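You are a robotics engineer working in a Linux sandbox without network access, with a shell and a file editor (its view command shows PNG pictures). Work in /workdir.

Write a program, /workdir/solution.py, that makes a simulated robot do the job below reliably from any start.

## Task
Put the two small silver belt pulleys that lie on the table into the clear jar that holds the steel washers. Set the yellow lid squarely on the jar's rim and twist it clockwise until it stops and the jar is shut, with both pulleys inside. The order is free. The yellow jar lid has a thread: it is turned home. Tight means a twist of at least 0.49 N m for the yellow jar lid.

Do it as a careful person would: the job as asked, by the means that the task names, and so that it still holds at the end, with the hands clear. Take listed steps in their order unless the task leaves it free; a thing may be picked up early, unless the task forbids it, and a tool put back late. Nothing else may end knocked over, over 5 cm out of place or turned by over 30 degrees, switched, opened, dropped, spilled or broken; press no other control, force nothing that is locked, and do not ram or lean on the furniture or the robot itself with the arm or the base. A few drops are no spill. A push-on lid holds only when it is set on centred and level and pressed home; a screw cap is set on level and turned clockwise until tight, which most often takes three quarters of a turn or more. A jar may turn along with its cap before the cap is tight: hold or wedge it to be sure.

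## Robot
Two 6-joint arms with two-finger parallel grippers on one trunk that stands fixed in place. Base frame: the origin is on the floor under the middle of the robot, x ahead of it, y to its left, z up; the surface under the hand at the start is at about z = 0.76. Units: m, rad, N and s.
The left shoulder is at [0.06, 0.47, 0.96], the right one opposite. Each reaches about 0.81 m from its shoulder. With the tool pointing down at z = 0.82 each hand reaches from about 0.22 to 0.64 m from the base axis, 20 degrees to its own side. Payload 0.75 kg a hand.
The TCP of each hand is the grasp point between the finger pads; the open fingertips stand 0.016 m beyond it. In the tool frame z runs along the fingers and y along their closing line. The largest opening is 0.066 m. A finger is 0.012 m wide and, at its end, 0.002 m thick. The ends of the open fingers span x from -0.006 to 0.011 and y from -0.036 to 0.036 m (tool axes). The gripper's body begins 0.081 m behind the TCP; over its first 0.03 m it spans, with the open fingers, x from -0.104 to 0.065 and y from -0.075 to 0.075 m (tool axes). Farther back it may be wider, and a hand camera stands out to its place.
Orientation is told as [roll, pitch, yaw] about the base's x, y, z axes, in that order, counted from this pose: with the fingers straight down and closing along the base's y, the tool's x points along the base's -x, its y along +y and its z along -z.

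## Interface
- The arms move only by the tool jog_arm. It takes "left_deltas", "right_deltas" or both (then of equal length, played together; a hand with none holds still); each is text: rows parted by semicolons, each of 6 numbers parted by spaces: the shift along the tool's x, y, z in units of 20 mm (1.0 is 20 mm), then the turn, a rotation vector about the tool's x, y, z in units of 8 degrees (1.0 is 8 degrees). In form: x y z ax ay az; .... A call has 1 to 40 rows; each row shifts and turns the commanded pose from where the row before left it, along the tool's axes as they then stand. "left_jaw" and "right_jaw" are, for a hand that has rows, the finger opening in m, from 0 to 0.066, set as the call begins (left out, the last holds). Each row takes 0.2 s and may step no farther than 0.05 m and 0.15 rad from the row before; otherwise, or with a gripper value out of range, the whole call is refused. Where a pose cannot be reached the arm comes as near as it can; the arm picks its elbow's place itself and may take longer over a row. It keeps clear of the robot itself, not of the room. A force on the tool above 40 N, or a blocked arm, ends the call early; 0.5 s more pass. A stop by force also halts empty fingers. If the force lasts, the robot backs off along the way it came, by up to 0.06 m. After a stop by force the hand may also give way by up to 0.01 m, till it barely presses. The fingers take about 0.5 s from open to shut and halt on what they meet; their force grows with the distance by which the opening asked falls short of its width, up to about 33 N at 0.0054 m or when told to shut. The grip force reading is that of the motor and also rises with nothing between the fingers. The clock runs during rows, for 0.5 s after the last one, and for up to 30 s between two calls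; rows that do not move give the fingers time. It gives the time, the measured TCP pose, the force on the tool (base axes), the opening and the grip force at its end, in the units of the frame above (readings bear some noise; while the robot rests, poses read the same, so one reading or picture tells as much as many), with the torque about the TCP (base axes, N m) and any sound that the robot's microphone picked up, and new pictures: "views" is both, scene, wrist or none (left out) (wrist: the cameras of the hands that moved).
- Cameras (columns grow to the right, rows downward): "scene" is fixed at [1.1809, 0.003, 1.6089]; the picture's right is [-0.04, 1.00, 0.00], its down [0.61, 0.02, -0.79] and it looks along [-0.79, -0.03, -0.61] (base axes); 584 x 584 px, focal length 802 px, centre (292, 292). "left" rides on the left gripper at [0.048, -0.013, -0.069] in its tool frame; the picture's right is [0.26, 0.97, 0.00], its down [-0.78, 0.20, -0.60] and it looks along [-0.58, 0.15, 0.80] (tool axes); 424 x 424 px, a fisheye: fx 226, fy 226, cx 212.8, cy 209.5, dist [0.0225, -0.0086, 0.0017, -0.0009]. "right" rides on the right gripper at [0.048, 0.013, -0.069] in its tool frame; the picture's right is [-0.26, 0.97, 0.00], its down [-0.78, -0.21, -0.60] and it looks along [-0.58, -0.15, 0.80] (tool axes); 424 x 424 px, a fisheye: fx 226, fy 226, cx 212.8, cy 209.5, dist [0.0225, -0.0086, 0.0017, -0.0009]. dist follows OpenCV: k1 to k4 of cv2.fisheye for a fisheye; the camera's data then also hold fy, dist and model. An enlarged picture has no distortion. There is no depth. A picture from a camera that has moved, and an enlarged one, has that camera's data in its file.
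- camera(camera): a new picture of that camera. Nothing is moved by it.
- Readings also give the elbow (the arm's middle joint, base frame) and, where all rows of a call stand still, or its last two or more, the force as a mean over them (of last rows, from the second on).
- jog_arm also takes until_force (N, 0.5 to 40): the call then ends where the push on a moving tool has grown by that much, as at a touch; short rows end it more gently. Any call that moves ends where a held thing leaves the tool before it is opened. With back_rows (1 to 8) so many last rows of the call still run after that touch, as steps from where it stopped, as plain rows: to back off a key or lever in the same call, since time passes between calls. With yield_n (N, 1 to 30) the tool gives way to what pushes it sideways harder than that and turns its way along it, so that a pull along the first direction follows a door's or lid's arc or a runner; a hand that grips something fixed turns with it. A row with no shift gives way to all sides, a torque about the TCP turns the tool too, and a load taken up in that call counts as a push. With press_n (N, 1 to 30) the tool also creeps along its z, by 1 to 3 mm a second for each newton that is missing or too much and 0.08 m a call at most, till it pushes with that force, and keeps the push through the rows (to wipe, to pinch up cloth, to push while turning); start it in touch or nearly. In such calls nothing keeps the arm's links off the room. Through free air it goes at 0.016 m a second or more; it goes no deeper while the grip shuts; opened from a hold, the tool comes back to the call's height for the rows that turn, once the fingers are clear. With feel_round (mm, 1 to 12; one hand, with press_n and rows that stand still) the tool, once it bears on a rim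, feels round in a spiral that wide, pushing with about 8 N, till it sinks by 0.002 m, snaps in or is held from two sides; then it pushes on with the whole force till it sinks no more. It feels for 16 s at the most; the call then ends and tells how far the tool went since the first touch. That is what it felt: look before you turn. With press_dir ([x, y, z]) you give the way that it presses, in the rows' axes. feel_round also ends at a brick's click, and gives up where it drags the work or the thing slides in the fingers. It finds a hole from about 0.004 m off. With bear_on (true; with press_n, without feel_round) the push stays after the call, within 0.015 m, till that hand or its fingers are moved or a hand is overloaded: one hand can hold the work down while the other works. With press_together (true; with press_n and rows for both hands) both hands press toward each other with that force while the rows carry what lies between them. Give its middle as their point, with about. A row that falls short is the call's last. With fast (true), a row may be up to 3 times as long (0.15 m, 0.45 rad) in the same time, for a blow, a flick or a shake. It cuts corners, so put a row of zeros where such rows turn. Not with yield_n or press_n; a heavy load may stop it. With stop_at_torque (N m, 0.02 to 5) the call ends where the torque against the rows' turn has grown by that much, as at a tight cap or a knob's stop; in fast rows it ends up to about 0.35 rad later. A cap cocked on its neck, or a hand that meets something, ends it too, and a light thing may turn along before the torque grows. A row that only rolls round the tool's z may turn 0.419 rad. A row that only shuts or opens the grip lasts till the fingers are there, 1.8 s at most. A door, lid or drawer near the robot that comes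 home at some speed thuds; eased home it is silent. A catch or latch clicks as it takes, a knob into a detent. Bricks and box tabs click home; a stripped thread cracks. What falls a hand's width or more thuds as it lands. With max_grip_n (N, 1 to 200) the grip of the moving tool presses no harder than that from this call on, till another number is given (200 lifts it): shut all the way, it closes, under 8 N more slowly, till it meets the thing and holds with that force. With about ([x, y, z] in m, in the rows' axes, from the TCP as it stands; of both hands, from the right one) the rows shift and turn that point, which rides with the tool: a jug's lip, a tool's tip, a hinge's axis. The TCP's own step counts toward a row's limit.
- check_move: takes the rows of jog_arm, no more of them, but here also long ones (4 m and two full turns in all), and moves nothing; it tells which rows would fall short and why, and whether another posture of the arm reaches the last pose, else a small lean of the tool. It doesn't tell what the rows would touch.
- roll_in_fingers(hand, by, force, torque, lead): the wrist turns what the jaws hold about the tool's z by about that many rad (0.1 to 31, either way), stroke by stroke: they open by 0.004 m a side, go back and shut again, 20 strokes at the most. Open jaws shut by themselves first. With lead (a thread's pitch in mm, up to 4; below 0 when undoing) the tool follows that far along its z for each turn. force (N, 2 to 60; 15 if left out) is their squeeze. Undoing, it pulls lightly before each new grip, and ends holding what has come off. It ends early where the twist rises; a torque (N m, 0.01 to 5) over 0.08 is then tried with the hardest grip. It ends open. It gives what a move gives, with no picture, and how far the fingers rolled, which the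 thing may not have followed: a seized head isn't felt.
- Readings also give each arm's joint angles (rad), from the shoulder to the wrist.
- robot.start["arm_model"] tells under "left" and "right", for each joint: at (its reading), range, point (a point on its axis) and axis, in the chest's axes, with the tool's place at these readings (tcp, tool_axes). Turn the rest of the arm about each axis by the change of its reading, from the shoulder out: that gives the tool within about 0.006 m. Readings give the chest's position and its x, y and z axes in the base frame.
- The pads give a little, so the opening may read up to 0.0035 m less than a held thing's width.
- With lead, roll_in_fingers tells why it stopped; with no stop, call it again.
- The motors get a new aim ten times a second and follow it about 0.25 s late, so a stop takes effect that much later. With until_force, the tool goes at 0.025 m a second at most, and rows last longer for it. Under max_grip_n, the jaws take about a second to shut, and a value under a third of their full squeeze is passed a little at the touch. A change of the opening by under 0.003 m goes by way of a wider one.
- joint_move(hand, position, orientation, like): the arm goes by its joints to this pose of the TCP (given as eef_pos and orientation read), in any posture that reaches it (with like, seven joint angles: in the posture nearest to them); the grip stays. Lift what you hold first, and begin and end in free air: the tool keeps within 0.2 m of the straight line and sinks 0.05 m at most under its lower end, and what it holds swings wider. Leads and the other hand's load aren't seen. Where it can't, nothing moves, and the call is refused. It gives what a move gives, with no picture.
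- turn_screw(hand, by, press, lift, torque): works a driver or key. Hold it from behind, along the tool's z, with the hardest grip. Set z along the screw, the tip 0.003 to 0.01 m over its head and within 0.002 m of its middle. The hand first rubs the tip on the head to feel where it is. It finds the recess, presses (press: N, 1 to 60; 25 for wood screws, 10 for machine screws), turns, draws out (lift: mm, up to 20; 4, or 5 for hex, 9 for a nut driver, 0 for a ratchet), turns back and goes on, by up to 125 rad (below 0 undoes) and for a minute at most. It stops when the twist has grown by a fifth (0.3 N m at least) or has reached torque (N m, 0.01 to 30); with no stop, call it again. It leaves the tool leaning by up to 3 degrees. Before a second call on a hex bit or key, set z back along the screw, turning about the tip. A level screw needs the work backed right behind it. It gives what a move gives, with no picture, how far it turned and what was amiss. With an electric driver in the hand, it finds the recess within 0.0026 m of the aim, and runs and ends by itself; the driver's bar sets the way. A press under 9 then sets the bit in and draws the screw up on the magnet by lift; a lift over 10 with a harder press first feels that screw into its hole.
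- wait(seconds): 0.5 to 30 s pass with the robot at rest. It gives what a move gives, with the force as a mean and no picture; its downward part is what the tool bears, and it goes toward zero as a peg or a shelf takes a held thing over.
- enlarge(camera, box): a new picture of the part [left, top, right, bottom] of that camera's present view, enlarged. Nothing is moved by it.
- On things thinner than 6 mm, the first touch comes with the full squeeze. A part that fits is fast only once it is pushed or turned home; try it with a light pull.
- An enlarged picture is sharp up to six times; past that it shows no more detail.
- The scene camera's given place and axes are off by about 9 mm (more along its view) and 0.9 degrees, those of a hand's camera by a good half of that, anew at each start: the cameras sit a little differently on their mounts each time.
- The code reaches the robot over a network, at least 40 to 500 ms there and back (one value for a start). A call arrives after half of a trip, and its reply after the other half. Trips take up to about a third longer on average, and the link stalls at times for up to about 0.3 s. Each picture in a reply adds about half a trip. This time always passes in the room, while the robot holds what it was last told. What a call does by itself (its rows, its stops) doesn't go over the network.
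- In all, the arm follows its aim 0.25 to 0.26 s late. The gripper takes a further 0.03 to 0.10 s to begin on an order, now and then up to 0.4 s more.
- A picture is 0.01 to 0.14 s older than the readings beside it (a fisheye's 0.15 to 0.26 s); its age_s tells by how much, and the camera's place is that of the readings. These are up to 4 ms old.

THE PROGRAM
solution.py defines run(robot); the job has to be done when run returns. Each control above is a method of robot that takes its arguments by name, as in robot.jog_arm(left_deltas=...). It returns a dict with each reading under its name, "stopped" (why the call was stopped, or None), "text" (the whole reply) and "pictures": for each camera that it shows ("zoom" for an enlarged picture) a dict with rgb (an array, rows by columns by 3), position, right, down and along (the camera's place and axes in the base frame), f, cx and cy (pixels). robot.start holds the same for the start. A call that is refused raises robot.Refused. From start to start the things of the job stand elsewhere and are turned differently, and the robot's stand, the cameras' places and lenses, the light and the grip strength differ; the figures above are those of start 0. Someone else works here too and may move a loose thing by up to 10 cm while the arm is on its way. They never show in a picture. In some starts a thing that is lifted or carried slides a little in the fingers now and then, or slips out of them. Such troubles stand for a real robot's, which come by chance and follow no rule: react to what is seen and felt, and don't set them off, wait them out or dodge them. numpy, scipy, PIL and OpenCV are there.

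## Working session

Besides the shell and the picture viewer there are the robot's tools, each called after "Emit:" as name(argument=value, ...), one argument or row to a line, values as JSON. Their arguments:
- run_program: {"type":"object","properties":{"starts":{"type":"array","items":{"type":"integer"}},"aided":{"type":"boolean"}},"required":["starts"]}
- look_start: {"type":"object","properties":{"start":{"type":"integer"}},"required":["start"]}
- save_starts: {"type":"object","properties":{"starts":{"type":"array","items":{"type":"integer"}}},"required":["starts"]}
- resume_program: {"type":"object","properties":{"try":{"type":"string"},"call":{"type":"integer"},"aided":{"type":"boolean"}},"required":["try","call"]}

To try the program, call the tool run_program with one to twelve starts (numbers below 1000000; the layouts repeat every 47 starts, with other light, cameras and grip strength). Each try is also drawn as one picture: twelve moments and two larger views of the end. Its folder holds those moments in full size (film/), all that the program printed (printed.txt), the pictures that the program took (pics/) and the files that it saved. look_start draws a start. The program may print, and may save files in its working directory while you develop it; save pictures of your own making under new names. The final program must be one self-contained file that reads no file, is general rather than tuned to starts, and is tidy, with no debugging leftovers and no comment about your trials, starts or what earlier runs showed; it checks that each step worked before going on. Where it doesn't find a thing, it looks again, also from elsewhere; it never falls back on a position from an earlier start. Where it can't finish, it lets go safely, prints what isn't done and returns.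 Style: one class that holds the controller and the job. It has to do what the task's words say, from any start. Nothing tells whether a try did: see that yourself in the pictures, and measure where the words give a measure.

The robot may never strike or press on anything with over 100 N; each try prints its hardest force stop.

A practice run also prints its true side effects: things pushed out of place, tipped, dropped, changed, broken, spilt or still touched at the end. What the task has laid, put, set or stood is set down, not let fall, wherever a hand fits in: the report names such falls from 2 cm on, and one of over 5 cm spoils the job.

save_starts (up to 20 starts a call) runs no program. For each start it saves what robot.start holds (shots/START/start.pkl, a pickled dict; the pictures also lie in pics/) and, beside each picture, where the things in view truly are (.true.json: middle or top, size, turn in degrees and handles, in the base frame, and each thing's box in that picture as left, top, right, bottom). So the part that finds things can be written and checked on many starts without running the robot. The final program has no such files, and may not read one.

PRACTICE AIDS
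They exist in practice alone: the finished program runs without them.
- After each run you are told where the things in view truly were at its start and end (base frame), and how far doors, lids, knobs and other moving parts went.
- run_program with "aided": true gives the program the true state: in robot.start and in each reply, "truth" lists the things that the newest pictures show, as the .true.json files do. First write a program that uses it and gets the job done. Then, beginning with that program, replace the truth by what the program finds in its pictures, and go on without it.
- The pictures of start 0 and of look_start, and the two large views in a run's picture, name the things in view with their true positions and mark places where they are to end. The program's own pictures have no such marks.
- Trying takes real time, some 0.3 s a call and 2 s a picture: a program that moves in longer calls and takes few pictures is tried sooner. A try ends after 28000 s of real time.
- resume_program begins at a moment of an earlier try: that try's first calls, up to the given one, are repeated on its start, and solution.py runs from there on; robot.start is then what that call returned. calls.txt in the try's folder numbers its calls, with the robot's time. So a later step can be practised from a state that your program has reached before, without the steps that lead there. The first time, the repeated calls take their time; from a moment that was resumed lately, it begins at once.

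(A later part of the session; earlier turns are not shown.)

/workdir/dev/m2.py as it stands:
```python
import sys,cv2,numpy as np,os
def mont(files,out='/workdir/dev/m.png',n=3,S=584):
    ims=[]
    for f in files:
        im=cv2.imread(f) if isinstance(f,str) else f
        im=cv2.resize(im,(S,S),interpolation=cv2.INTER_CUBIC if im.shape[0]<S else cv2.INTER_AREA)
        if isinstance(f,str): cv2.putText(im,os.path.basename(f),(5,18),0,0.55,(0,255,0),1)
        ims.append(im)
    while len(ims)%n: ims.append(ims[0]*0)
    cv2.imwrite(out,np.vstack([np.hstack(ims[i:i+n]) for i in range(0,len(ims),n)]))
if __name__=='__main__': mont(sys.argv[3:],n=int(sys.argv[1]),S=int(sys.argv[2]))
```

```bash
cd /workdir/dev && sed -n 481,1100p job.py
```

```text
            response = -2 * blur ** order * gaussian_filter1d(level, blur, order=order, mode="nearest")
            if kind in ("lid", "capped jar"):
                inside, outside = (np.roll(yellowness(colours), steps, 1) for steps in (18, -18))
                response *= (3 - 4 * outside / np.maximum(inside, 0.05)).clip(0, 1)
            lines, response = lines[:, np.abs(offsets) < width], response[:, np.abs(offsets) < width]
            best, strength = response.argmax(1), response.max(1)
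            found = lines[np.arange(len(best)), best]
            good = (best > 0) & (best < response.shape[1] - 1) & (strength > max(5, np.median(strength) / 5))
            good &= ((found > 4) & (found < np.array(picture["rgb"].shape[1::-1]) - 5)).all(1)
            miss = ((found - expected) * normal).sum(1)
            for slack in np.geomspace(width, noise, 8):
                weight = good / (1 + ((miss - basis @ warp) / slack) ** 2) ** 2 / noise ** 2
                warp = np.linalg.solve(basis.T * weight @ basis + stiffness, basis.T * weight @ miss)
        good &= np.abs(miss - basis @ warp) < 2 * noise
        if good.mean() < 0.55 or np.abs(warp[2:]).max() > 0.2 or size < 6:
            return None
        return points[good], found[good], normal[good]

    def measure(self, hand, name, picture, foot, moved=False):
        """Refines the filter by a thing's outline in a hand's picture; moved lets it be anywhere."""
        traced = self.trace(self.kind[name], picture, self.camera(hand), foot)
        if traced is None:
            return False
        points, found, normal = traced
        spokes, ones = found - found.mean(0), np.ones(len(found))
        size = np.linalg.norm(spokes, axis=1).mean()
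        shared = np.c_[0.4 * ones, normal * np.hypot(0.3, 0.00025 * size / OUTLINE[self.kind[name]][0])]
        noise = np.diag(ones * (0.6 ** 2 + (0.012 * size) ** 2)) + shared @ shared.T
        whiten = np.linalg.inv(np.linalg.cholesky(noise))
        basis = np.c_[ones, normal, normal * spokes, normal * spokes[:, ::-1]]
        whiten = np.linalg.qr(whiten @ basis)[0].T @ whiten

        def misfit(guess):
            pixels = project(picture, self.camera(hand, guess[:15]), guess[15:] + points)
            return whiten @ ((pixels - found) * normal).sum(1)

        before = self.state.copy(), self.cov.copy()
        if moved:
            self.assume(name, foot)
        if self.absorb(np.r_[self.part[hand], self.part[name]], misfit):
            return True
        self.state, self.cov = before
        return False

    def enlarge(self, source, kind, picture, camera, foot):
        rim = project(picture, camera, foot + self.silhouette(kind, picture, camera, foot))
        full = picture["rgb"].shape[0]
        half = int(np.clip(0.8 * np.ptp(rim, axis=0).max(), full / 12, full / 4))
        left, top = (int(v) - half for v in rim.mean(0).clip(half, full - half))
        box = [left, top, left + 2 * half, top + 2 * half]
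        return self.robot.enlarge(camera=source, box=box)["pictures"]["zoom"]

    def candidates(self, name, picture, camera, centre, reach):
        """Places for a thing, leaving out the other pulley and whatever shines inside the jar."""
        places = self.search(self.kind[name], picture, camera, centre, reach)
        if name in PULLEYS:
            for other in set(PULLEYS) & set(self.standing) - {name}:
                gap = min(0.03, apart(self.value(other), self.value(name)) / 2) if name in self.standing else 0.015
                places = [foot for foot in places if apart(foot, self.value(other)) > gap]
            if "jar" in self.standing:
                places = [foot for foot in places
                          if apart(foot + np.outer([0, 0.02], unit(camera[0] - foot)), self.value("jar")).min() > 0.028]
        return places

    def overview(self):
        """Looks through the scene camera for the things whose place isn't known."""
        picture = self.robot.camera(camera="scene")["pictures"]["scene"]
        camera = given_camera(picture)
        line = camera[1][:, 2]
        centre = camera[0] + line * (TABLE - camera[0][2]) / line[2]
        for name in [name for name in self.kind if name not in self.standing and name not in self.done]:
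            known = [self.value(other) for other in self.standing]
            centre, reach = (np.mean(known, 0), 0.55) if known else (centre, 0.9)
            for foot in self.candidates(name, picture, camera, centre, reach):
                if foot[0] > DECK[0] and self.distance(self.nearest_hand(foot), foot) < 0.8:
                    close_up = self.enlarge("scene", self.kind[name], picture, camera, foot)
                    if self.trace(self.kind[name], close_up, camera, foot) is not None:
                        self.assume(name, foot)
                        self.standing[name] = False
                        break

    def look(self, hand, target):
        """Measures all things that a hand's camera shows, the target closely; tells if it saw that."""
        picture = self.robot.camera(camera=hand)["pictures"][hand]
        index = self.part[hand][:9]
        self.cov[index, index] += np.square([0.0002] * 3 + [0.001] * 3 + [0.0002] * 3)
        for name in sorted({target, *self.standing}, key=lambda n: (n in PULLEYS, n not in self.standing, n != target)):
            camera, last = self.camera(hand), self.value(name)
            if name != target and apart(last, camera[0]) > 1.3 * (camera[0][2] - TABLE):
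                continue
            places = self.candidates(name, picture, camera, last, 0.14)
            for foot in sorted(places, key=lambda place: apart(place, last))[:5]:
                view = self.enlarge(hand, self.kind[name], picture, camera, foot) if name == target else picture
                elsewhere = name == target or apart(foot, last) > 0.015
                if self.measure(hand, name, view, foot) or elsewhere and self.measure(hand, name, view, foot, True):
                    self.standing[name] = True
                    break
            else:
                if name == target:
                    self.standing.pop(name, None)
        return target in self.standing

    def look_from_above(self, hand, name, height=CRUISE, aside=0.0, spin=0.0):
        """Looks for a thing where it is taken to be, from the most upright pose in reach."""
        place = self.value(name)
        for lean in np.radians(range(0, 61, 5)):
            rot = attitude(self.bearing(hand, place), lean)
            pos = place - rot[:, 2] * (height - TABLE - 0.04) + rot[:, 1] * aside
            pos, rot = np.r_[pos[:2], height], rot @ turn(UP * spin)
            if self.posture(hand, pos, rot) is not None:
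                self.park(self.other(hand))
                self.travel(hand, pos, rot)
                return self.look(hand, name)
        return False

    def guesses(self, name):
        """Where to look for a thing: where it was, where the scene camera sees it, then all around."""
        last = self.value(name)
        if last.any():
            yield last
        for hand in HANDS:
            self.park(hand)
        self.overview()
        if name in self.standing:
            yield self.value(name)
        known = [last] if last.any() else [self.value(other) for other in self.standing]
        places = [np.array([x, y, TABLE]) for x in (0.3, 0.44, 0.58) for y in np.linspace(-0.84, 0.84, 13)]
        if known:
            places = sorted(places, key=lambda place: apart(place, np.mean(known, 0)))[:12]
        yield from sorted(places, key=lambda place: self.nearest_hand(place) != self.nearest_hand(places[0]))

    def locate(self, name):
        """Tells where a thing stands, after finding it with a hand's camera if need be."""
        if self.standing.get(name):
            return self.value(name)
        for place in self.guesses(name):
            hand = self.nearest_hand(place)
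            self.assume(name, np.r_[place[:2], TABLE])
            if self.look_from_above(hand, name, CRUISE + 0.06):
                self.survey(hand, name)
                return self.value(name)
        raise RuntimeError("the %s is nowhere to be seen" % name)

    def survey(self, hand, name):
        """At a hand's first use, learns its errors from several views of a thing."""
        if hand not in self.surveyed:
            for height, aside, spin in ((0.09, 0, 0), (0.03, 0.04, 0.9), (0.01, -0.04, -0.9)):
                if self.look_from_above(hand, name, CRUISE + height, aside, spin) and spin:
                    self.surveyed.add(hand)

    def inspect(self, hand, name):
        if not self.look_from_above(hand, name, CRUISE + 0.02):
            raise RuntimeError("lost sight of the " + name)

    def require_sight(self, hand, name, shift):
        """Looks at a thing closely; it must be there, within shift of where it was."""
        last = self.value(name) - self.tool(hand)[0]
        if not self.look(hand, name):
            raise RuntimeError("lost sight of the " + name)
        if apart(self.value(name) - self.tool(hand)[0], last) > shift:
            raise RuntimeError("the %s has moved" % name)

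    # ---- handling ----

    def clearance(self, pos, rot, opening, ignore):
        """The gap that the hand leaves to the things and to the deck, coming down to this pose."""
        share = np.linspace(0, 1, 9)[:, None]
        points = [(1 - share) * [-0.004 + 0.015 * u, side * (opening / 2 + 0.003 * v), 0.016]
                  + share * [-0.036 + 0.06 * u, side * (opening / 2 + 0.042 * v), -0.081]
                  for u, v, side in itertools.product((0, 0.5, 1), (0, 1), (-1, 1))]
        points.append(np.mgrid[-0.104:0.065:8j, -0.075:0.075:7j, -0.11:-0.081:2j].reshape(3, -1).T)
        points.append(np.mgrid[0.03:0.07:3j, -0.033:0.033:4j, -0.07:-0.055:2j].reshape(3, -1).T)
        points = pos + np.vstack(points) @ rot.T
        gaps = [np.maximum(points[:, 0] - DECK[0], points[:, 2] - DECK[1]).min()]
        for name in set(self.standing) - set(ignore):
            radius, height = SIZE[self.kind[name]]
            gaps.append(np.maximum(apart(points, self.value(name)) - radius, points[:, 2] - TABLE - height).min())
        return min(gaps)

    def grip_place(self, name, foot, rot):
        """Where the TCP is when it holds a thing that stands at foot."""
        below, depth = HOLD[self.kind[name]]
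        height = SIZE[self.kind[name]][1] - below + 0.005 * np.linalg.norm(rot[:2, 2])
        return foot + UP * height - depth * rot[:, 2]

    def plan_grip(self, hand, name, goal=None):
        """Tool axes with which a thing can be taken without touching others, and put at goal."""
        feet = [self.value(name)] + ([] if goal is None else [goal])
        bearing = self.bearing(hand, max(feet, key=lambda foot: apart(foot, self.shoulder[hand])))
        opening, options = OPENING[self.kind[name]], []
        for spin, lean in itertools.product(np.radians(range(-120, 121, 15)), np.radians(range(-20, 56, 5))):
            rot = attitude(bearing + spin, lean)
            places = [self.grip_place(name, foot, rot) for foot in feet]
            gap = min(self.clearance(pos, rot, opening, ignore) for pos, ignore in zip(places, ([name], [name, "jar"])))
            options.append((abs(lean) + 0.15 * abs(spin) + 60 * max(0, 0.014 - gap), rot, places))
        for _, rot, places in sorted(options, key=lambda option: option[0]):
            places += [np.r_[pos[:2], CRUISE + 0.02] for pos in places]
            if all(self.posture(hand, pos, rot) is not None for pos in places[::-1]):
                return rot
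        raise RuntimeError("the %s is out of the %s hand's reach" % (name, hand))

    def free_spot(self, name, hands, reach):
        """The nearest place for a thing within reach of these hands, with a clear way there.
        Only the area between the places where things were seen is known to be bare table."""
        foot, shares = self.value(name), np.linspace(0, 1, 25)[:, None]
        corners = [self.value(other) for other in self.kind if self.standing.get(other) or other in self.done]
        ends = np.vstack([a + shares * (b - a) for a, b in itertools.combinations(corners, 2)])
        spots = np.vstack([foot + shares * (end - foot) for end in ends])
        good = np.all([apart(spots, self.shoulder[hand]) < reach for hand in hands], 0)
        for other in set(self.standing) - {name}:
            gaps = apart(foot + shares[:, None] * (spots - foot), self.value(other))
            good &= (gaps[-1] > 0.08) & (gaps.min(0) > min(0.07, gaps[0, 0] - 0.001))
        return min(spots[good], key=lambda spot: apart(spot, foot), default=None)

    @staticmethod
    def other(hand):
        return HANDS[hand == HANDS[0]]

    def distance(self, hand, *places):
        return apart(places, self.shoulder[hand]).max()

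    def nearest_hand(self, *places):
        return min(HANDS, key=lambda hand: self.distance(hand, *places))

    def require_grip(self, hand, kind):
        if not -0.008 < self.reading[hand + "_opening"] - 2 * OUTLINE[kind][0] < 0.006:
            raise RuntimeError("the %s hand has no proper grip on the %s" % (hand, kind))

    def take(self, hand, name, rot):
        """Comes down on a thing, looking once more on the way, and grips it."""
        pos = self.grip_place(name, self.value(name), rot)
        self.travel(hand, np.r_[pos[:2], CRUISE], rot, jaw=OPENING[self.kind[name]])
        self.move(hand, pos + 0.034 * UP, rot)
        self.require_sight(hand, name, 0.005)
        if self.lower(hand, self.grip_place(name, self.value(name), rot)) > 0.004:
            raise RuntimeError("the fingers can't get down round the " + name)
        pos, rot = self.tool(hand)
        foot = self.value(name)
        self.held[hand] = Hold(name, rot.T @ (foot - pos) * [1, 0, 1], rot, foot)
        del self.standing[name]
        if name == "jar" and self.home is None:
            self.home = foot
        self.jog(hand, rest=5, jaw=0.0)
        self.require_grip(hand, self.kind[name])

    def fetch(self, hand, name, goal=None):
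        self.survey(hand, name)
        self.inspect(hand, name)
        self.take(hand, name, self.plan_grip(hand, name, goal))

    def check_hold(self, hand):
        """Measures how the lid sits in the fingers, for it may have slid."""
        hold, (pos, rot) = self.held[hand], self.tool(hand)
        self.require_grip(hand, "lid")
        self.assume(hold.name, pos + rot @ hold.offset, [0.004] * 3)
        if self.measure(hand, hold.name, self.robot.camera(camera=hand)["pictures"][hand], self.value(hold.name)):
            pos, rot = self.tool(hand)
            self.held[hand] = hold._replace(offset=rot.T @ (self.value(hold.name) - pos))
            return True
        return False

    def let_go(self, hand, opening):
        hold = self.held[hand]
        if hold.name == "jar":
            self.excess = turn_vector(turn(UP * self.excess) @ hold.rot @ self.tool(hand)[1].T)[2]
        self.held[hand] = None
        self.jog(hand, rest=5, jaw=opening)

    def set_down(self, hand, foot, height):
        """Carries the held thing to a place at this height above the table, and stands it there.
        A jar that has turned along with its lid is turned back."""
        hold = self.held[hand]
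        rot = turn(UP * self.excess) @ hold.rot if "thread" in self.done else hold.rot
        pos = foot - rot @ hold.offset
        if self.tool(hand)[0][2] > pos[2] + 0.004 or apart(self.tool(hand)[0], pos) > 0.01:
            self.travel(hand, pos + height * UP, rot)
            self.move(hand, pos + 0.011 * UP, rot, step=0.015)
            if self.lower(hand, pos - 0.02 * UP) < 0.004:
                raise RuntimeError("nothing bears the " + hold.name)
        self.assume(hold.name, foot)
        self.standing[hold.name] = False
        self.let_go(hand, OPENING[self.kind[hold.name]])
        self.rise(hand)

    def shift(self, name, spot):
        if spot is None:
            raise RuntimeError("there is no free place for the %s within reach" % name)
        hand = self.nearest_hand(self.value(name), spot)
        self.fetch(hand, name, spot)
        self.set_down(hand, spot, 0.018 if name == "jar" else 0.12)
        self.inspect(hand, name)

    def carrier(self, name):
        """The hand that can bring a thing to the jar; the other one passes it over if need be."""
        jar, foot = self.locate("jar"), self.locate(name)
        hand = self.nearest_hand(jar, foot)
        if self.distance(hand, jar, foot) > SLANT_REACH and self.nearest_hand(jar) != self.nearest_hand(foot):
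            spot = self.free_spot(name, HANDS, SLANT_REACH - 0.02)
            if spot is not None:
                self.shift(name, spot)
        return self.nearest_hand(jar, self.value(name))

    def recover(self):
        """Puts back whatever the hands still hold, and takes them out of the way."""
        for hand, hold in self.held.items():
            if hold:
                self.jog(hand, rest=3)
                if self.reading[hand + "_opening"] > 0.008:
                    self.set_down(hand, hold.origin, 0.05 if hold.name == "jar" else 0.12)
                else:
                    self.assume(hold.name, np.r_[self.tool(hand)[0][:2], TABLE])
                    self.let_go(hand, 0.02)
        for hand in HANDS:
            self.park(hand)

    # ---- the job ----

    def prepare(self):
        for hand in HANDS:
            self.park(hand)
            self.fit_mount(hand, [self.robot.start["pictures"][hand], self.robot.camera(camera=hand)["pictures"][hand]])
        self.overview()

    def stow(self, name):
        """Takes a pulley into the jar's neck, as deep as the fingers fit, and lets go of it there."""
        hand = self.carrier(name)
        self.fetch(hand, name)
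        self.inspect(hand, "jar")
        middle = self.held[hand].offset + self.held[hand].rot.T @ UP * 0.008
        for lean in np.radians(range(0, 61, 5)):
            rot = attitude(self.bearing(hand, self.value("jar")), lean)
            offset = UP * (0.093 + 0.014 * lean ** 2) + 0.005 * rot[:, 2] * [1, 1, 0] - rot @ middle
            if self.posture(hand, self.value("jar") + offset + 0.055 * UP, rot) is not None:
                break
        self.travel(hand, self.value("jar") + offset + 0.05 * UP, rot)
        self.move(hand, self.value("jar") + offset + 0.024 * UP, rot)
        self.require_sight(hand, "jar", 0.006)
        if self.lower(hand, self.value("jar") + offset) > 0.006:
            raise RuntimeError("the %s doesn't enter the jar" % name)
        self.require_grip(hand, "pulley")
        self.let_go(hand, self.reading[hand + "_opening"] + 0.006)
        self.done.add(name)
        self.rise(hand)

    def bring_near(self):
        """Stands the jar where a hand can turn its lid from straight above."""
        foot = self.locate("jar")
        if self.distance(self.nearest_hand(foot), foot) > PLUMB_REACH:
            spots = [self.free_spot("jar", [hand], PLUMB_REACH - 0.012) for hand in HANDS]
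            self.shift("jar", min((s for s in spots if s is not None), key=lambda s: apart(s, foot), default=None))

    def cap(self):
        """Sets the lid on the jar's neck; it must slide down to the thread."""
        self.locate("lid")
        self.bring_near()
        hand = self.carrier("lid")
        self.fetch(hand, "lid", self.value("jar") + SEAT * UP)
        rot = self.held[hand].rot
        self.travel(hand, np.r_[(self.value("jar") - 0.04 * rot[:, 0])[:2], CRUISE], rot)
        self.require_sight(hand, "jar", 0.02)
        self.move(hand, np.r_[(self.value("jar") - rot @ self.held[hand].offset)[:2], CRUISE], rot)
        if not self.check_hold(hand):
            raise RuntimeError("the lid sits askew in the fingers")
        seat = self.value("jar") + SEAT * UP - rot @ self.held[hand].offset
        self.move(hand, seat + 0.037 * UP, rot)
        if abs(self.lower(hand, seat - 0.012 * UP) - 0.012) > 0.006:
            raise RuntimeError("the lid doesn't sit squarely on the jar")
        self.let_go(hand, OPEN)
        self.kind["jar"], self.excess = "capped jar", -THREAD
        self.done.add("lid")
        self.assume("jar", self.value("jar"), (0.005, 0.005, 0.002))
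        self.rise(hand)

    def take_capped(self, spin):
        """Grips the lid on the jar from straight above; tells with which hand."""
        hand = self.nearest_hand(self.locate("jar"))
        self.survey(hand, "jar")
        self.inspect(hand, "jar")
        self.take(hand, "jar", attitude(self.bearing(hand, self.value("jar")), 0) @ turn(UP * spin))
        return hand

    def thread(self):
        """Runs the lid down its thread under a light push, until the jar turns along."""
        hand = self.take_capped(-2.8)
        foot = self.held[hand].origin
        self.nudge(hand, foot, down=0.007)
        for _ in range(14):
            self.nudge(hand, foot, down=0.0002, roll=0.35)
        self.nudge(hand, down=-0.007)
        self.require_grip(hand, "lid")

    def offer(self, hand):
        """Lifts the jar by its lid to where the other hand can come at it level; tells that hand's axes."""
        foot = MEETING * [1, np.sign(self.shoulder[hand][1]), 1]
        bearing = self.bearing(self.other(hand), foot)
        pos = foot + UP * self.held[hand].offset[2]
        rots = [attitude(bearing + spin, 0) for spin in (0, np.pi)]
        self.travel(hand, pos, max(rots, key=lambda rot: self.roll_to(hand, pos, rot)))
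        self.require_grip(hand, "lid")
        self.assume("jar", foot + self.tool(hand)[0] - pos, (0.006, 0.006, 0.003))
        return attitude(bearing, np.pi / 2)

    def hold_jar(self, holder, level):
        """Brings the open fingers round the offered jar, looking at it on the way, and grips it."""
        def place(back, up=0.0):
            return self.value("jar") + (0.036 + up) * UP - back * level[:, 2]

        self.swing_to(holder, self.posture(holder, place(0.11, 0.04), level, pitch=-0.8))
        for back in (0.07, 0.05, 0.0):
            self.require_sight(holder, "jar", 0.08)
            self.move(holder, place(back), level, step=0.012, jaw=OPEN)
        self.jog(holder, rest=5, jaw=0.0)
        self.require_grip(holder, "capped jar")

    def wring(self, hand, holder):
        """Turns the lid in small steps until both hands feel that it is tight."""
        twists = [0.0]
        while np.mean(twists[-2:]) < TIGHT:
            if len(twists) > 60:
                raise RuntimeError("the lid doesn't get tight")
            if abs(self.joints[hand][5]) > 2.9:
                self.jog(holder, rest=5, jaw=OPEN)
                self.nudge(hand, roll=-1.5)
                self.jog(holder, rest=5, jaw=0.0)
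                twists.append(0.0)
            self.nudge(hand, roll=0.07 if twists[-1] < 0.35 else 0.03)
            twists.append((self.reading[hand + "_wrist_torque"][2] - self.reading[holder + "_wrist_torque"][2]) / 2)
        self.nudge(hand, roll=-0.06)

    def tighten(self):
        hand = next((hand for hand in HANDS if self.held[hand]), None) or self.take_capped(1 + self.excess / 2)
        holder = self.other(hand)
        level = self.offer(hand)
        try:
            self.hold_jar(holder, level)
            self.wring(hand, holder)
            self.done.add("tight")
        finally:
            self.standing.pop("jar", None)
            self.jog(holder, rest=5, jaw=OPEN)
            self.move(holder, self.tool(holder)[0] - 0.13 * level[:, 2] + 0.015 * UP)
            self.park(holder)
        self.check_hold(hand)
        self.set_down(hand, self.held[hand].origin, 0.05)

    def put_back(self):
        if apart(self.locate("jar"), self.home) > 0.015:
            self.shift("jar", self.home)

    def attempt(self, name, step):
        """Tries a step a few times, tidying up after each failure; tells if it is done."""
        for failures in range(5):
            try:
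                if failures:
                    self.recover()
                if name not in self.done:
                    step()
                    self.done.add(name)
                break
            except (RuntimeError, self.robot.Refused) as trouble:
                print("Trouble:", trouble)
        return name in self.done

    def run(self):
        steps = [("ready", self.prepare, "the arms aren't ready"),
                 (PULLEYS[0], lambda: self.stow(PULLEYS[0]), "the first pulley isn't in the jar"),
                 (PULLEYS[1], lambda: self.stow(PULLEYS[1]), "the second pulley isn't in the jar"),
                 ("lid", self.cap, "the lid isn't on the jar"),
                 ("thread", self.thread, "the lid isn't screwed down"),
                 ("tight", self.tighten, "the lid isn't tight"),
                 ("home", self.put_back, "the jar isn't seen standing in its place")]
        for name, step, _ in steps:
            if not self.attempt(name, step):
                break
        self.attempt("clear", self.recover)
        lacks = [lack for name, _, lack in steps if name not in self.done]
        print("Not done: " + "; ".join(lacks) if lacks else "Done: both pulleys are in the jar and its lid is tight.")


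def run(robot):
    JarJob(robot).run()
```

```bash
cd /workdir/dev && cat wrap.py && cat edl.py && cat rp.py && cat x3.py && ls
```

```text
import pickle, traceback
np.set_printoptions(precision=4, suppress=True, linewidth=250)
LOGF = open('trace.txt', 'w')
def note(*a): print(*a, file=LOGF, flush=True)
class Proxy:
    def __init__(s, robot):
        s.r = robot; s.start = robot.start; s.Refused = robot.Refused; s.log = [('start', {}, s.strip(robot.start))]; s.j = None
    def strip(s, o):
        o = dict(o); o['pictures'] = {c: dict(p, rgb=cv2.imencode('.png', p['rgb'])[1]) for c, p in o.get('pictures', {}).items()}; return o
    def __getattr__(s, n):
        def f(**k):
            o = getattr(s.r, n)(**k); e = s.strip(o); j = s.j
            if n == 'camera': e['snap'] = pickle.dumps({a: v for a, v in j.__dict__.items() if a not in ('robot', 'reading', 'held')})
            s.log.append((n, k, e))
            t = [l for l in o['text'].split('\n') if not l.startswith(('time', 'left_', 'right_', 'chest')) and 'joints allow' not in l]
            if t and n not in ('camera', 'enlarge'): note('   ##', len(s.log) - 1, t)
            return o
        return f
class Traced(JarJob):
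    def tag(s): return '%3d %5.1f' % (len(s.robot.log) - 1, s.reading['time'])
    def tr(s, names=('yellow jar lid', 'washer jar', 'belt pulley'), cam='scene'):
        if s.robot.start.get('truth'):
            o = s.robot.camera(camera=cam)
            note('      TRUTH', *['%s %s y%d t%d |' % (t['name'].split()[-1], t['centre'], t['yaw'], t['tilt']) for t in sorted(o['truth'], key=lambda t: t['name']) if t['name'] in names])
    def st(s, h):
        r = s.reading; p, R = s.tool(h)
        return '%s z%s F%s T%s o%.4f' % (p, np.round(np.degrees(R[:2, 2]), 1), r[h + '_wrist_force'], r[h + '_wrist_torque'], r[h + '_opening'])
    def move(s, hand, pos, rot=None, **k):
        try: return JarJob.move(s, hand, pos, rot, **k)
        finally: note(s.tag(), '   mv', hand[0], 'err', np.round((s.tool(hand)[0] - pos) * 1000, 1), s.st(hand))
    def nudge(s, hand, toward=None, *a, **k):
        try: return JarJob.nudge(s, hand, toward, *a, **k)
        finally: note(s.tag(), '   nd', hand[0], '' if toward is None else np.round((s.tool(hand)[0] - toward) * 1000, 1), 'lag %.1f' % (1000 * (s.read_pose(hand)[0][2] - s.command[hand][0][2])), s.st(hand), s.reading[s.other(hand) + '_wrist_torque'][2])
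    def measure(s, hand, name, picture, foot, moved=False):
        b = s.value(name) - s.tool(hand)[0]; ok = JarJob.measure(s, hand, name, picture, foot, moved)
        note(s.tag(), '   see', hand[0], name, 'fish' if 'model' in picture else 'zoom', 'MOVED' * moved, ok, s.value(name) if ok else foot, 'rel', np.round((s.value(name) - s.tool(hand)[0] - b) * 1000, 1)); return ok
def traced(n):
    def f(s, *a, **k):
        note(s.tag(), '>', n, *[x for x in a if isinstance(x, (str, float, list)) and len(str(x)) < 80 or isinstance(x, np.ndarray) and x.ndim == 1])
        if n in TRUTH_BEFORE: s.tr()
        try: r = getattr(JarJob, n)(s, *a, **k)
        except Exception as e: note(s.tag(), '!!', n, repr(e)); raise
        if n == 'plan_grip': note('      plan z', r[:, 2], 'x', r[:, 0])
        if n == 'overview': note('      found', {x: s.value(x) for x in s.standing})
        if n == 'survey': note('      errors', np.round(s.value(a[0]) * 1000))
        if n in ('take', 'let_go', 'hold_jar'): note('      ', s.st(a[0]))
        if n in ('lower', 'check_hold', 'free_spot'): note('      =', n, r)
        if n in TRUTH_AFTER: s.tr()
        return r
    return f
TRUTH_AFTER = ('take', 'let_go', 'thread', 'offer', 'hold_jar', 'wring')
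TRUTH_BEFORE = ('recover',)
for n in 'stow cap fetch take let_go survey overview locate plan_grip thread tighten hold_jar shift recover set_down screw lower offer check_hold free_spot put_back wring'.split():
    if hasattr(JarJob, n): setattr(Traced, n, traced(n))
def run(robot):
    p = Proxy(robot); j = p.j = Traced(p)
    try:
        j.run(); extra(j)
    except Exception:
        note(traceback.format_exc()); print(traceback.format_exc()[-400:])
    finally: pickle.dump(p.log, open('log.pkl', 'wb'))
def extra(j): pass
class Ed:
    def __init__(e,f='job.py'): e.f=f; e.s=open(f).read()
    def rep(e,a,b,cnt=1):
        assert e.s.count(a)==cnt,(a,e.s.count(a)); e.s=e.s.replace(a,b)
    def between(e,a,b,new):
        i=e.s.index(a); k=e.s.index(b,i); e.s=e.s[:i]+new+e.s[k:]
    def save(e): open(e.f,'w').write(e.s)
import sys,pickle,numpy as np,cv2
from job import *
from m2 import mont
np.set_printoptions(precision=4,suppress=True,linewidth=200)
def getlog(run): return pickle.load(open(f'/workdir/runs/{run}/log.pkl','rb'))
def pic(e):
    p=dict(list(e[2]['pictures'].values())[0]); p['rgb']=cv2.imdecode(p['rgb'],1); return p
def job(e):
    j=JarJob.__new__(JarJob); j.__dict__.update(pickle.loads(e[2]['snap'])); return j
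def draw(j,p,cam,kind,foot,S=600):
    im=cv2.resize(p['rgb'][...,::-1],(S,S),interpolation=cv2.INTER_CUBIC); k=S/p['rgb'].shape[0]
    for f in np.reshape(foot,(-1,3)):
        for q in project(p,cam,f+j.silhouette(kind,p,cam,f)): cv2.circle(im,tuple(int(v) for v in (q+.5)*k),1,(255,0,0),-1)
        t=j.trace(kind,p,cam,f)
        if t is not None:
            for q in t[1]: cv2.circle(im,tuple(int(v) for v in (q+.5)*k),2,(0,0,255),-1)
    return im
if __name__=='__main__':
    log=getlog(sys.argv[1]); mont([pic(log[int(i)])['rgb'][...,::-1].copy() for i in sys.argv[4:]],n=int(sys.argv[2]),S=int(sys.argv[3]))
Traced.run=lambda j:None
def extra(j):
    j.prepare(); j.locate('jar'); j.locate('lid'); hand=j.nearest_hand(j.value('jar'),j.value('lid'))
    j.fetch(hand,'lid',j.value('jar')+SEAT*UP); rot=j.held[hand].rot
    ex=unit(rot[:,0]*[1,1,0]); ey=rot[:,1]
    def trial(mode,dx,dy):
        j.travel(hand,np.r_[(j.value('jar')-0.04*rot[:,0]*(rot[2,2]<-.97))[:2]+(0.04*ex*(rot[2,2]>=-.97))[:2]*0,CRUISE+0.02*(rot[2,2]>=-.97)],rot)
        j.require_sight(hand,'jar',0.03)
        j.move(hand,np.r_[(j.value('jar')-rot@j.held[hand].offset)[:2],CRUISE],rot); ok=j.check_hold(hand)
        off=(dx*ex+dy*ey)/1000; o=j.held[hand].offset; rim=j.value('jar')+0.096*UP+off
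        if mode=='level':
            j.move(hand,rim+0.013*UP-rot@o,rot); a=0
        else:
            R=turn(mode*np.cross(UP,ex))@rot
            j.move(hand,rim+0.0015*ex+0.016*UP-R@o,R)
            a=j.lower(hand,rim+0.0015*ex-0.006*UP-R@o)
            if a<0.003: j.move(hand,rim+0.001*ex-0.012*UP-rot@o,rot,step=0.003)
        b=j.lower(hand,rim-0.015*UP-rot@o) if a<0.003 else 1
        note('RESULT',mode,dx,dy,ok,round(a*1000,1),round(b*1000,1),np.round(o*1000,1)); j.tr(('yellow jar lid','washer jar'))
        j.rise(hand)
    for dx,dy in ((0,0),(1.5,0),(-1.5,0),(0,1.5),(0,-1.5),(3,0),(0,3)):
        for mode in ('level',0.13):
            try: trial(mode,dx,dy)
            except RuntimeError as e: note('RESULT',mode,dx,dy,e)
M.npy
a.txt
b.txt
ba.py
ba2.py
base.py
base2.py
base3.py
d13.pkl
ed1.py
ed2.py
edl.py
fing.py
fm.py
fr.py
geo.py
jl.py
jl2.py
jl3.py
job.py
job_v1.py
kin.py
lay.py
m.png
m1.png
m2.py
mont.py
mounts.pkl
rp.py
t_geo.py
t_side.py
t_start.py
tab.py
v.py
wrap.py
x1.py
x2.py
x3.py
z1.py
z2.py
```

```bash
cd /workdir/runs && ls | tail -12; grep -n "RESULT" 020_start22/trace.txt; sed -n 1,140p 020_start22/trace.txt | cut -c1-210
```

```text
015_start0
016_start1
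017_start2
017_start3
018_start2
018_start3
019_start12
019_start2
019_start22
019_start3
020_start2
020_start22
94:RESULT level 0 0 True 0 0.4 [-0.6 -0.4 24.9]
117:RESULT 0.13 0 0 True 19.3 1000 [-0.5 -0.3 24.8]
139:RESULT level 1.5 0 True 0 14.0 [-0.5 -0.4 24.9]
160:RESULT 0.13 1.5 0 True 18.2 1000 [-0.5 -0.2 24.9]
185:RESULT level -1.5 0 True 0 0.5 [-0.5 -0.3 24.8]
206:RESULT 0.13 -1.5 0 True 20.0 1000 [-0.4 -0.3 24.8]
228:RESULT level 0 1.5 True 0 13.8 [-0.5 -0.2 26.2]
249:RESULT 0.13 0 1.5 True 18.3 1000 [-0.6 -0.1 26.2]
273:RESULT level 0 -1.5 True 0 13.4 [-0.6 -0.2 26.2]
294:RESULT 0.13 0 -1.5 True 18.8 1000 [-0.1  0.  30.4]
319:RESULT level 3 0 True 0 21.2 [ 0.8 -0.  32.9]
342:RESULT 0.13 3 0 True 20.7 1000 [ 0.8 -0.1 33. ]
367:RESULT level 0 3 True 0 15.3 [ 0.8 -0.2 33.1]
396:RESULT 0.13 0 3 True 5.1 1000 [ 0.9 -0.1 33. ]
  4   4.0 > overview
      found {'lid': array([ 0.4404, -0.6791,  0.76  ]), 'jar': array([ 0.4084, -0.5161,  0.76  ]), 'first pulley': array([ 0.6094, -0.4896,  0.76  ]), 'second pulley': array([ 0.629 , -0.3516,  0.76  ])}
  9   4.0 > locate jar
 10  11.0    mv r err [-0.8  0.3 -0.5] [ 0.4076 -0.5158  0.9645] z[ 0.1 -0.2] F[-14.0, 2.5, -4.1] T[0.01, -0.37, 0.0] o0.0659
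 12  11.0    see r jar zoom  True [ 0.4239 -0.5366  0.76  ] rel [ 11.8 -15.6   0.3]
 12  11.0    see r lid fish  True [ 0.4478 -0.6964  0.76  ] rel [  6.8 -19.5   0. ]
 12  11.0    see r first pulley fish  False [ 0.6294 -0.5196  0.76  ] rel [0. 0. 0.]
 12  11.0    see r first pulley fish MOVED False [ 0.6294 -0.5196  0.76  ] rel [0. 0. 0.]
 12  11.0    see r first pulley fish  False [ 0.7144 -0.6296  0.76  ] rel [0. 0. 0.]
 12  11.0    see r first pulley fish MOVED False [ 0.7144 -0.6296  0.76  ] rel [0. 0. 0.]
 12  11.0    see r first pulley fish  False [ 0.7484 -0.6016  0.76  ] rel [0. 0. 0.]
 12  11.0    see r first pulley fish MOVED False [ 0.7484 -0.6016  0.76  ] rel [0. 0. 0.]
 12  11.0    see r second pulley fish  False [ 0.734  -0.2126  0.76  ] rel [0. 0. 0.]
 12  11.0    see r second pulley fish MOVED False [ 0.734  -0.2126  0.76  ] rel [0. 0. 0.]
 12  11.0 > survey right jar
 13  13.4    mv r err [-0.   0.1  0.5] [ 0.4251 -0.5334  0.9955] z[0.3 0.1] F[-14.8, 3.8, -5.9] T[-0.14, -0.32, -0.01] o0.0659
 15  13.4    see r jar zoom  True [ 0.4241 -0.5339  0.76  ] rel [ 0.3 -0.2 -0.3]
 15  13.4    see r lid fish  True [ 0.4546 -0.6961  0.76  ] rel [1.2 0.8 0.1]
 15  13.4    see r first pulley fish  False [ 0.6284 -0.5106  0.76  ] rel [0. 0. 0.]
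 15  13.4    see r first pulley fish MOVED False [ 0.6284 -0.5106  0.76  ] rel [0. 0. 0.]
 15  13.4    see r first pulley fish  False [ 0.7034 -0.6296  0.76  ] rel [0. 0. 0.]
 15  13.4    see r first pulley fish MOVED False [ 0.7034 -0.6296  0.76  ] rel [0. 0. 0.]
 15  13.4    see r first pulley fish  False [ 0.7484 -0.5896  0.76  ] rel [0. 0. 0.]
 15  13.4    see r first pulley fish MOVED False [ 0.7484 -0.5896  0.76  ] rel [0. 0. 0.]
 15  13.4    see r second pulley fish  False [ 0.768  -0.2126  0.76  ] rel [0. 0. 0.]
 15  13.4    see r second pulley fish MOVED False [ 0.768  -0.2126  0.76  ] rel [0. 0. 0.]
 16  17.4    mv r err [ 0.3  0.5 -0.6] [ 0.4322 -0.4938  0.9344] z[0.1 0.2] F[3.0, -0.4, 6.3] T[-0.07, 0.4, 0.09] o0.0659
 18  17.4    see r jar zoom  True [ 0.4252 -0.5338  0.76  ] rel [0.6 0.3 0. ]
 18  17.4    see r lid fish  True [ 0.4555 -0.696   0.7601] rel [-0.8  0.   0.1]
 18  17.4    see r first pulley fish  False [ 0.6274 -0.5056  0.76  ] rel [0. 0. 0.]
 18  17.4    see r first pulley fish MOVED False [ 0.6274 -0.5056  0.76  ] rel [0. 0. 0.]
 18  17.4    see r first pulley fish  False [ 0.6094 -0.6296  0.76  ] rel [0. 0. 0.]
 18  17.4    see r first pulley fish MOVED False [ 0.6094 -0.6296  0.76  ] rel [0. 0. 0.]
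 18  17.4    see r second pulley fish  False [ 0.649  -0.3726  0.76  ] rel [0. 0. 0.]
 18  17.4    see r second pulley fish MOVED False [ 0.649  -0.3726  0.76  ] rel [0. 0. 0.]
 19  23.2    mv r err [-1.8 -1.  -2.1] [ 0.4164 -0.5743  0.9129] z[-0.4 -0.1] F[-1.1, 1.4, 4.8] T[-0.01, 0.39, 0.04] o0.0659
 21  23.2    see r jar zoom  True [ 0.423  -0.5345  0.7599] rel [-0.8 -0.8 -0.7]
 21  23.2    see r lid fish  True [ 0.4523 -0.6959  0.7601] rel [0.4 1.1 0.1]
 21  23.2    see r first pulley fish  False [ 0.6254 -0.5126  0.76  ] rel [0. 0. 0.]
 21  23.2    see r first pulley fish MOVED False [ 0.6254 -0.5126  0.76  ] rel [0. 0. 0.]
 21  23.2    see r first pulley fish  False [ 0.6034 -0.6296  0.76  ] rel [0. 0. 0.]
 21  23.2    see r first pulley fish MOVED False [ 0.6034 -0.6296  0.76  ] rel [0. 0. 0.]
 21  23.2    see r first pulley fish  False [ 0.5264 -0.6296  0.76  ] rel [0. 0. 0.]
 21  23.2    see r first pulley fish MOVED False [ 0.5264 -0.6296  0.76  ] rel [0. 0. 0.]
      errors [  1.  -7.   0. -24. -19. -31.  -1.   1.  -2.   5.   4.  -1.  11.   2.   0.]
 21  23.2 > locate lid
 21  23.2 > fetch right lid [ 0.4232 -0.534   0.8319]
 21  23.2 > survey right lid
      errors [  1.  -7.   0. -24. -19. -31.  -1.   1.  -2.   5.   4.  -1.  11.   2.   0.]
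 22  27.4    mv r err [-0.5  1.9 -0.8] [ 0.4518 -0.6941  0.9242] z[0. 0.] F[-14.5, 9.0, -3.1] T[-0.07, -0.24, -0.03] o0.0659
 24  27.4    see r lid zoom  True [ 0.4548 -0.6952  0.76  ] rel [ 2.4  0.5 -0.6]
 24  27.4    see r jar fish  False [ 0.4272 -0.5364  0.76  ] rel [0. 0. 0.]
 24  27.4    see r first pulley fish  False [ 0.6264 -0.5076  0.76  ] rel [0. 0. 0.]
 24  27.4    see r first pulley fish MOVED False [ 0.6264 -0.5076  0.76  ] rel [0. 0. 0.]
 24  27.4 > plan_grip right lid [ 0.4232 -0.534   0.8319]
      plan z [ 0.  0. -1.] x [-0.8687  0.4954  0.    ]
 24  27.4 > take right lid
 25  29.6    mv r err [ 1.6 -0.  -2. ] [ 0.4565 -0.6952  0.903 ] z[ 0. -0.] F[2.8, -2.4, 6.4] T[0.29, 0.25, 0.0] o0.0659
 26  31.3    mv r err [-1.7 -0.6  0.7] [ 0.4531 -0.6957  0.8197] z[-0.2  0.1] F[4.2, -2.9, 6.2] T[0.26, 0.27, 0.01] o0.0659
 28  31.3    see r lid zoom  True [ 0.455 -0.695  0.76 ] rel [ 0.4 -0.1 -0. ]
 28  31.3 > lower right [ 0.455 -0.695  0.785]
 29  33.2    nd r [-1.5 -0.6 30.5] lag 0.1 [ 0.4536 -0.6957  0.8155] z[ 0.1 -0. ] F[4.0, -2.9, 5.5] T[0.11, 0.38, 0.02] o0.0659 0.02
 30  34.1    nd r [ 0.1 -1.1 25.8] lag -0.7 [ 0.4551 -0.6962  0.8107] z[ 0.4 -0.1] F[3.0, -2.3, 5.9] T[0.1, 0.38, 0.08] o0.0659 -0.05
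 31  35.1    nd r [ 0.1  0.2 21.1] lag -1.3 [ 0.4551 -0.6949  0.8061] z[0.5 0.2] F[3.6, -1.9, 5.1] T[0.13, 0.37, 0.06] o0.0659 0.01
 32  36.1    nd r [ 0.2  0.3 16.7] lag -1.7 [ 0.4553 -0.6947  0.8017] z[0.5 0.2] F[3.5, -2.9, 5.4] T[0.14, 0.36, 0.04] o0.0659 0.03
 33  37.1    nd r [ 0.1  0.3 12.6] lag -1.8 [ 0.4551 -0.6947  0.7976] z[0.3 0.3] F[1.1, -0.9, 5.8] T[0.12, 0.38, 0.08] o0.0659 0.04
 34  38.1    nd r [0.8 0.4 9.2] lag -1.2 [ 0.4558 -0.6946  0.7942] z[0.5 0.3] F[3.8, -2.2, 4.9] T[0.09, 0.35, 0.02] o0.0659 0.02
 35  39.1    nd r [ 0.4 -0.1  5. ] lag -1.4 [ 0.4555 -0.6951  0.79  ] z[0.5 0.3] F[3.2, -1.1, 5.7] T[0.11, 0.38, 0.04] o0.0659 -0.01
 36  40.2    nd r [-0.3 -0.3  0.4] lag -2.0 [ 0.4547 -0.6953  0.7854] z[0.2 0.4] F[-2.1, 0.6, 4.4] T[0.19, 0.25, -0.01] o0.0659 0.02
      = lower 0.00040503201723673943
       [ 0.454  -0.6954  0.7842] z[-0.   0.2] F[-0.6, 0.9, 5.4] T[0.05, 0.37, 0.0] o0.0509
      TRUTH pulley [0.622, -0.504, 0.768] y74 t0 | pulley [0.641, -0.366, 0.768] y20 t0 | jar [0.42, -0.532, 0.808] y162 t0 | lid [0.452, -0.693, 0.775] y-135 t0 |
 39  45.4    mv r err [-0.5 -1.6 -1.2] [ 0.4535 -0.697   0.9038] z[-0.3  0. ] F[2.0, -0.8, -7.5] T[-0.26, -0.23, 0.02] o0.0509
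 40  47.5    mv r err [ 0.1  0.7 -1.2] [ 0.4581 -0.5524  0.9038] z[0.1 0.2] F[16.2, -5.3, -1.5] T[0.0, 0.39, 0.06] o0.0509
 42  47.5    see r jar zoom  True [ 0.423  -0.5331  0.76  ] rel [-0.2  0.3  0.1]
 42  47.5    see r first pulley fish  False [ 0.7484 -0.6296  0.76  ] rel [0. 0. 0.]
 42  47.5    see r first pulley fish MOVED False [ 0.7484 -0.6296  0.76  ] rel [0. 0. 0.]
 42  47.5    see r second pulley fish  False [ 0.637  -0.3766  0.76  ] rel [0. 0. 0.]
 42  47.5    see r second pulley fish MOVED False [ 0.637  -0.3766  0.76  ] rel [0. 0. 0.]
 43  50.0    mv r err [1.2 0.9 0.6] [ 0.4239 -0.5323  0.9056] z[0.3 0.3] F[13.5, -2.7, -3.5] T[-0.09, -0.07, 0.1] o0.0509
 43  50.0 > check_hold right
 44  50.0    see r lid fish  True [ 0.4242 -0.5323  0.8807] rel [ 0.2 -0.5  0.5]
      = check_hold True
 45  51.6    mv r err [-0.6 -0.4  0.8] [ 0.4217 -0.5326  0.8948] z[0.2 0.5] F[2.4, 0.5, 6.0] T[0.12, 0.35, -0.05] o0.0509
 45  51.6 > lower right [ 0.4223 -0.5322  0.866 ]
 46  52.6    nd r [-0.  -0.5 25.6] lag 1.4 [ 0.4222 -0.5327  0.8916] z[0.2 0.6] F[2.2, 0.1, 6.4] T[0.13, 0.38, -0.04] o0.0509 0.03
 47  53.5    nd r [ 0.4 -0.6 21.1] lag 0.9 [ 0.4226 -0.5328  0.8871] z[0.2 0.6] F[3.2, 0.1, 6.5] T[0.06, 0.38, -0.07] o0.0509 0.04
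 48  54.5    nd r [ 0.4 -0.5 16.6] lag 0.4 [ 0.4227 -0.5326  0.8826] z[0.2 0.6] F[3.8, -1.3, 6.0] T[0.11, 0.37, -0.05] o0.0509 -0.01
 49  55.5    nd r [-0.1  0.4 13. ] lag 0.8 [ 0.4222 -0.5318  0.879 ] z[0.4 0.7] F[3.0, 0.3, 6.5] T[0.01, 0.37, 0.03] o0.0509 0.02
 50  56.5    nd r [0.6 0.2 8.4] lag 0.2 [ 0.4229 -0.532   0.8744] z[0.4 0.8] F[3.7, -0.1, 6.0] T[0.01, 0.4, 0.02] o0.0509 0.0
 51  57.5    nd r [0.5 0.2 4.1] lag -0.1 [ 0.4227 -0.532   0.8701] z[0.2 0.8] F[2.8, -1.0, 6.3] T[0.08, 0.36, -0.02] o0.0509 -0.01
 52  58.5    nd r [0.2 0.3 0.4] lag 0.2 [ 0.4224 -0.5319  0.8664] z[0.2 0.8] F[2.7, -0.1, 6.2] T[0.01, 0.38, 0.03] o0.0509 -0.04
      = lower 0.00041663987432072336
RESULT level 0 0 True 0 0.4 [-0.6 -0.4 24.9]
      TRUTH jar [0.42, -0.532, 0.808] y162 t0 | lid [0.42, -0.531, 0.857] y-135 t1 |
 54  60.5    mv r err [-1.  -1.3 -0.4] [ 0.4214 -0.5332  0.9046] z[0.4 0.8] F[-1.4, 1.1, -10.8] T[-0.03, -0.36, -0.05] o0.0509
 55  61.9    mv r err [0.4 0.9 0.1] [ 0.4578 -0.5516  0.9051] z[0.3 0.2] F[-14.3, 3.6, -1.6] T[0.04, -0.41, -0.01] o0.0509
 57  61.9    see r jar zoom  True [ 0.4226 -0.5326  0.7601] rel [-0.1  0.1  0.1]
 57  61.9    see r first pulley fish  False [ 0.6584 -0.6006  0.76  ] rel [0. 0. 0.]
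 57  61.9    see r first pulley fish MOVED False [ 0.6584 -0.6006  0.76  ] rel [0. 0. 0.]
 57  61.9    see r first pulley fish  False [ 0.6944 -0.6296  0.76  ] rel [0. 0. 0.]
 57  61.9    see r first pulley fish MOVED False [ 0.6944 -0.6296  0.76  ] rel [0. 0. 0.]
 57  61.9    see r first pulley fish  False [ 0.7484 -0.6296  0.76  ] rel [0. 0. 0.]
 57  61.9    see r first pulley fish MOVED False [ 0.7484 -0.6296  0.76  ] rel [0. 0. 0.]
 57  61.9    see r second pulley fish  False [ 0.638  -0.3746  0.76  ] rel [0. 0. 0.]
 57  61.9    see r second pulley fish MOVED False [ 0.638  -0.3746  0.76  ] rel [0. 0. 0.]
 58  64.3    mv r err [ 1.3  1.8 -1.8] [ 0.4235 -0.5304  0.9032] z[0.  0.5] F[15.3, -3.3, -1.5] T[0.0, 0.39, 0.08] o0.0509
 58  64.3 > check_hold right
 59  64.3    see r lid fish  True [ 0.4238 -0.5307  0.8784] rel [-0.   0.1  0.1]
      = check_hold True
 60  66.1    mv r err [-0.2  1.8 -0.2] [ 0.4178 -0.5281  0.8964] z[ 6.5 -3.5] F[15.4, -3.2, -1.7] T[0.12, 0.35, -0.01] o0.0509
 60  66.1 > lower right [ 0.418  -0.5299  0.8746]
 61  67.1    nd r [ 1.5  1.3 21.7] lag -7.6 [ 0.4194 -0.5287  0.8964] z[ 7.1 -3.7] F[11.9, -1.2, 0.7] T[0.17, 0.35, -0.09] o0.0509 -0.02
 62  68.1    nd r [ 0.2 -0.2 19.3] lag -6.0 [ 0.4181 -0.5301  0.8939] z[ 7.2 -3.9] F[2.6, 0.0, -0.1] T[0.08, -0.06, -0.05] o0.0509 -0.07
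 63  69.0    nd r  lag -11.6 [ 0.4148 -0.5302  0.8936] z[ 6.4 -3.9] F[-0.5, 0.5, -6.7] T[0.04, -0.37, -0.03] o0.0509 -0.08
      = lower 0.01926047195664049
RESULT 0.13 0 0 True 19.3 1000 [-0.5 -0.3 24.8]
      TRUTH jar [0.42, -0.532, 0.808] y162 t0 | lid [0.414, -0.53, 0.884] y-134 t8 |
 65  70.6    mv r err [ 0.8 -0.   1.4] [ 0.4157 -0.5302  0.9064] z[ 6.5 -3.9] F[0.0, -0.3, -10.0] T[-0.14, -0.35, 0.02] o0.0509
 66  72.3    mv r err [-2.4 -1.6  1.4] [ 0.4548 -0.5541  0.9064] z[0.3 0.2] F[-14.8, 4.0, -1.9] T[-0.16, -0.36, 0.01] o0.0509
 68  72.3    see r jar zoom  True [ 0.4224 -0.5326  0.7601] rel [-0.3 -0.1  0.1]
 68  72.3    see r first pulley fish  False [ 0.7484 -0.6296  0.76  ] rel [0. 0. 0.]
 68  72.3    see r first pulley fish MOVED False [ 0.7484 -0.6296  0.76  ] rel [0. 0. 0.]
 68  72.3    see r second pulley fish  False [ 0.636  -0.3746  0.76  ] rel [0. 0. 0.]
 68  72.3    see r second pulley fish MOVED False [ 0.636  -0.3746  0.76  ] rel [0. 0. 0.]
 69  74.6    mv r err [-0.5  0.4  0.1] [ 0.4214 -0.5319  0.9051] z[0.2 0.6] F[16.2, -3.0, 0.0] T[0.16, 0.4, 0.01] o0.0509
 69  74.6 > check_hold right
 70  74.6    see r lid fish  True [ 0.4218 -0.5322  0.8803] rel [-0.1 -0.  -0. ]
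      = check_hold True
 71  76.2    mv r err [-1.7 -0.4 -0.5] [ 0.419  -0.5318  0.8935] z[0.3 0.3] F[2.1, -1.4, 7.4] T[0.14, 0.35, -0.02] o0.0509
 71  76.2 > lower right [ 0.4207 -0.5314  0.866 ]
 72  77.2    nd r [ 0.4 -0.6 23.9] lag -0.3 [ 0.421  -0.532   0.8899] z[0.7 0.2] F[2.1, -0.8, 5.6] T[0.09, 0.33, 0.0] o0.0509 -0.01
 73  78.3    nd r [ 0.2 -0.1 19.9] lag -0.3 [ 0.4208 -0.5315  0.8859] z[0.4 0.3] F[1.7, -1.2, 6.3] T[0.08, 0.35, 0.05] o0.0509 -0.03
 74  79.3    nd r [-0.8  1.2 15.5] lag -0.7 [ 0.4199 -0.5302  0.8815] z[0.4 0.3] F[3.2, -1.7, 6.6] T[0.04, 0.35, 0.03] o0.0509 -0.03
 75  80.3    nd r [ 0.7  0.6 14.2] lag 2.0 [ 0.4214 -0.5308  0.8802] z[0.7 0.1] F[0.7, -0.8, 13.1] T[-0.1, 0.49, -0.08] o0.0509 -0.04
 76  81.4    nd r [ 2.1 -0.8 14. ] lag 5.7 [ 0.4228 -0.5322  0.8799] z[ 1.2 -0.1] F[-0.1, -1.6, 17.7] T[-0.19, 0.54, -0.1] o0.0509 -0.03
 77  82.4    nd r  lag -1.0 [ 0.4215 -0.5323  0.8797] z[ 0.9 -0. ] F[-1.5, 1.7, 7.1] T[-0.35, -0.34, 0.01] o0.0509 -0.01
      = lower 0.013982918620442097
RESULT level 1.5 0 True 0 14.0 [-0.5 -0.4 24.9]
      TRUTH jar [0.42, -0.533, 0.808] y162 t1 | lid [0.419, -0.531, 0.871] y-135 t1 |
```

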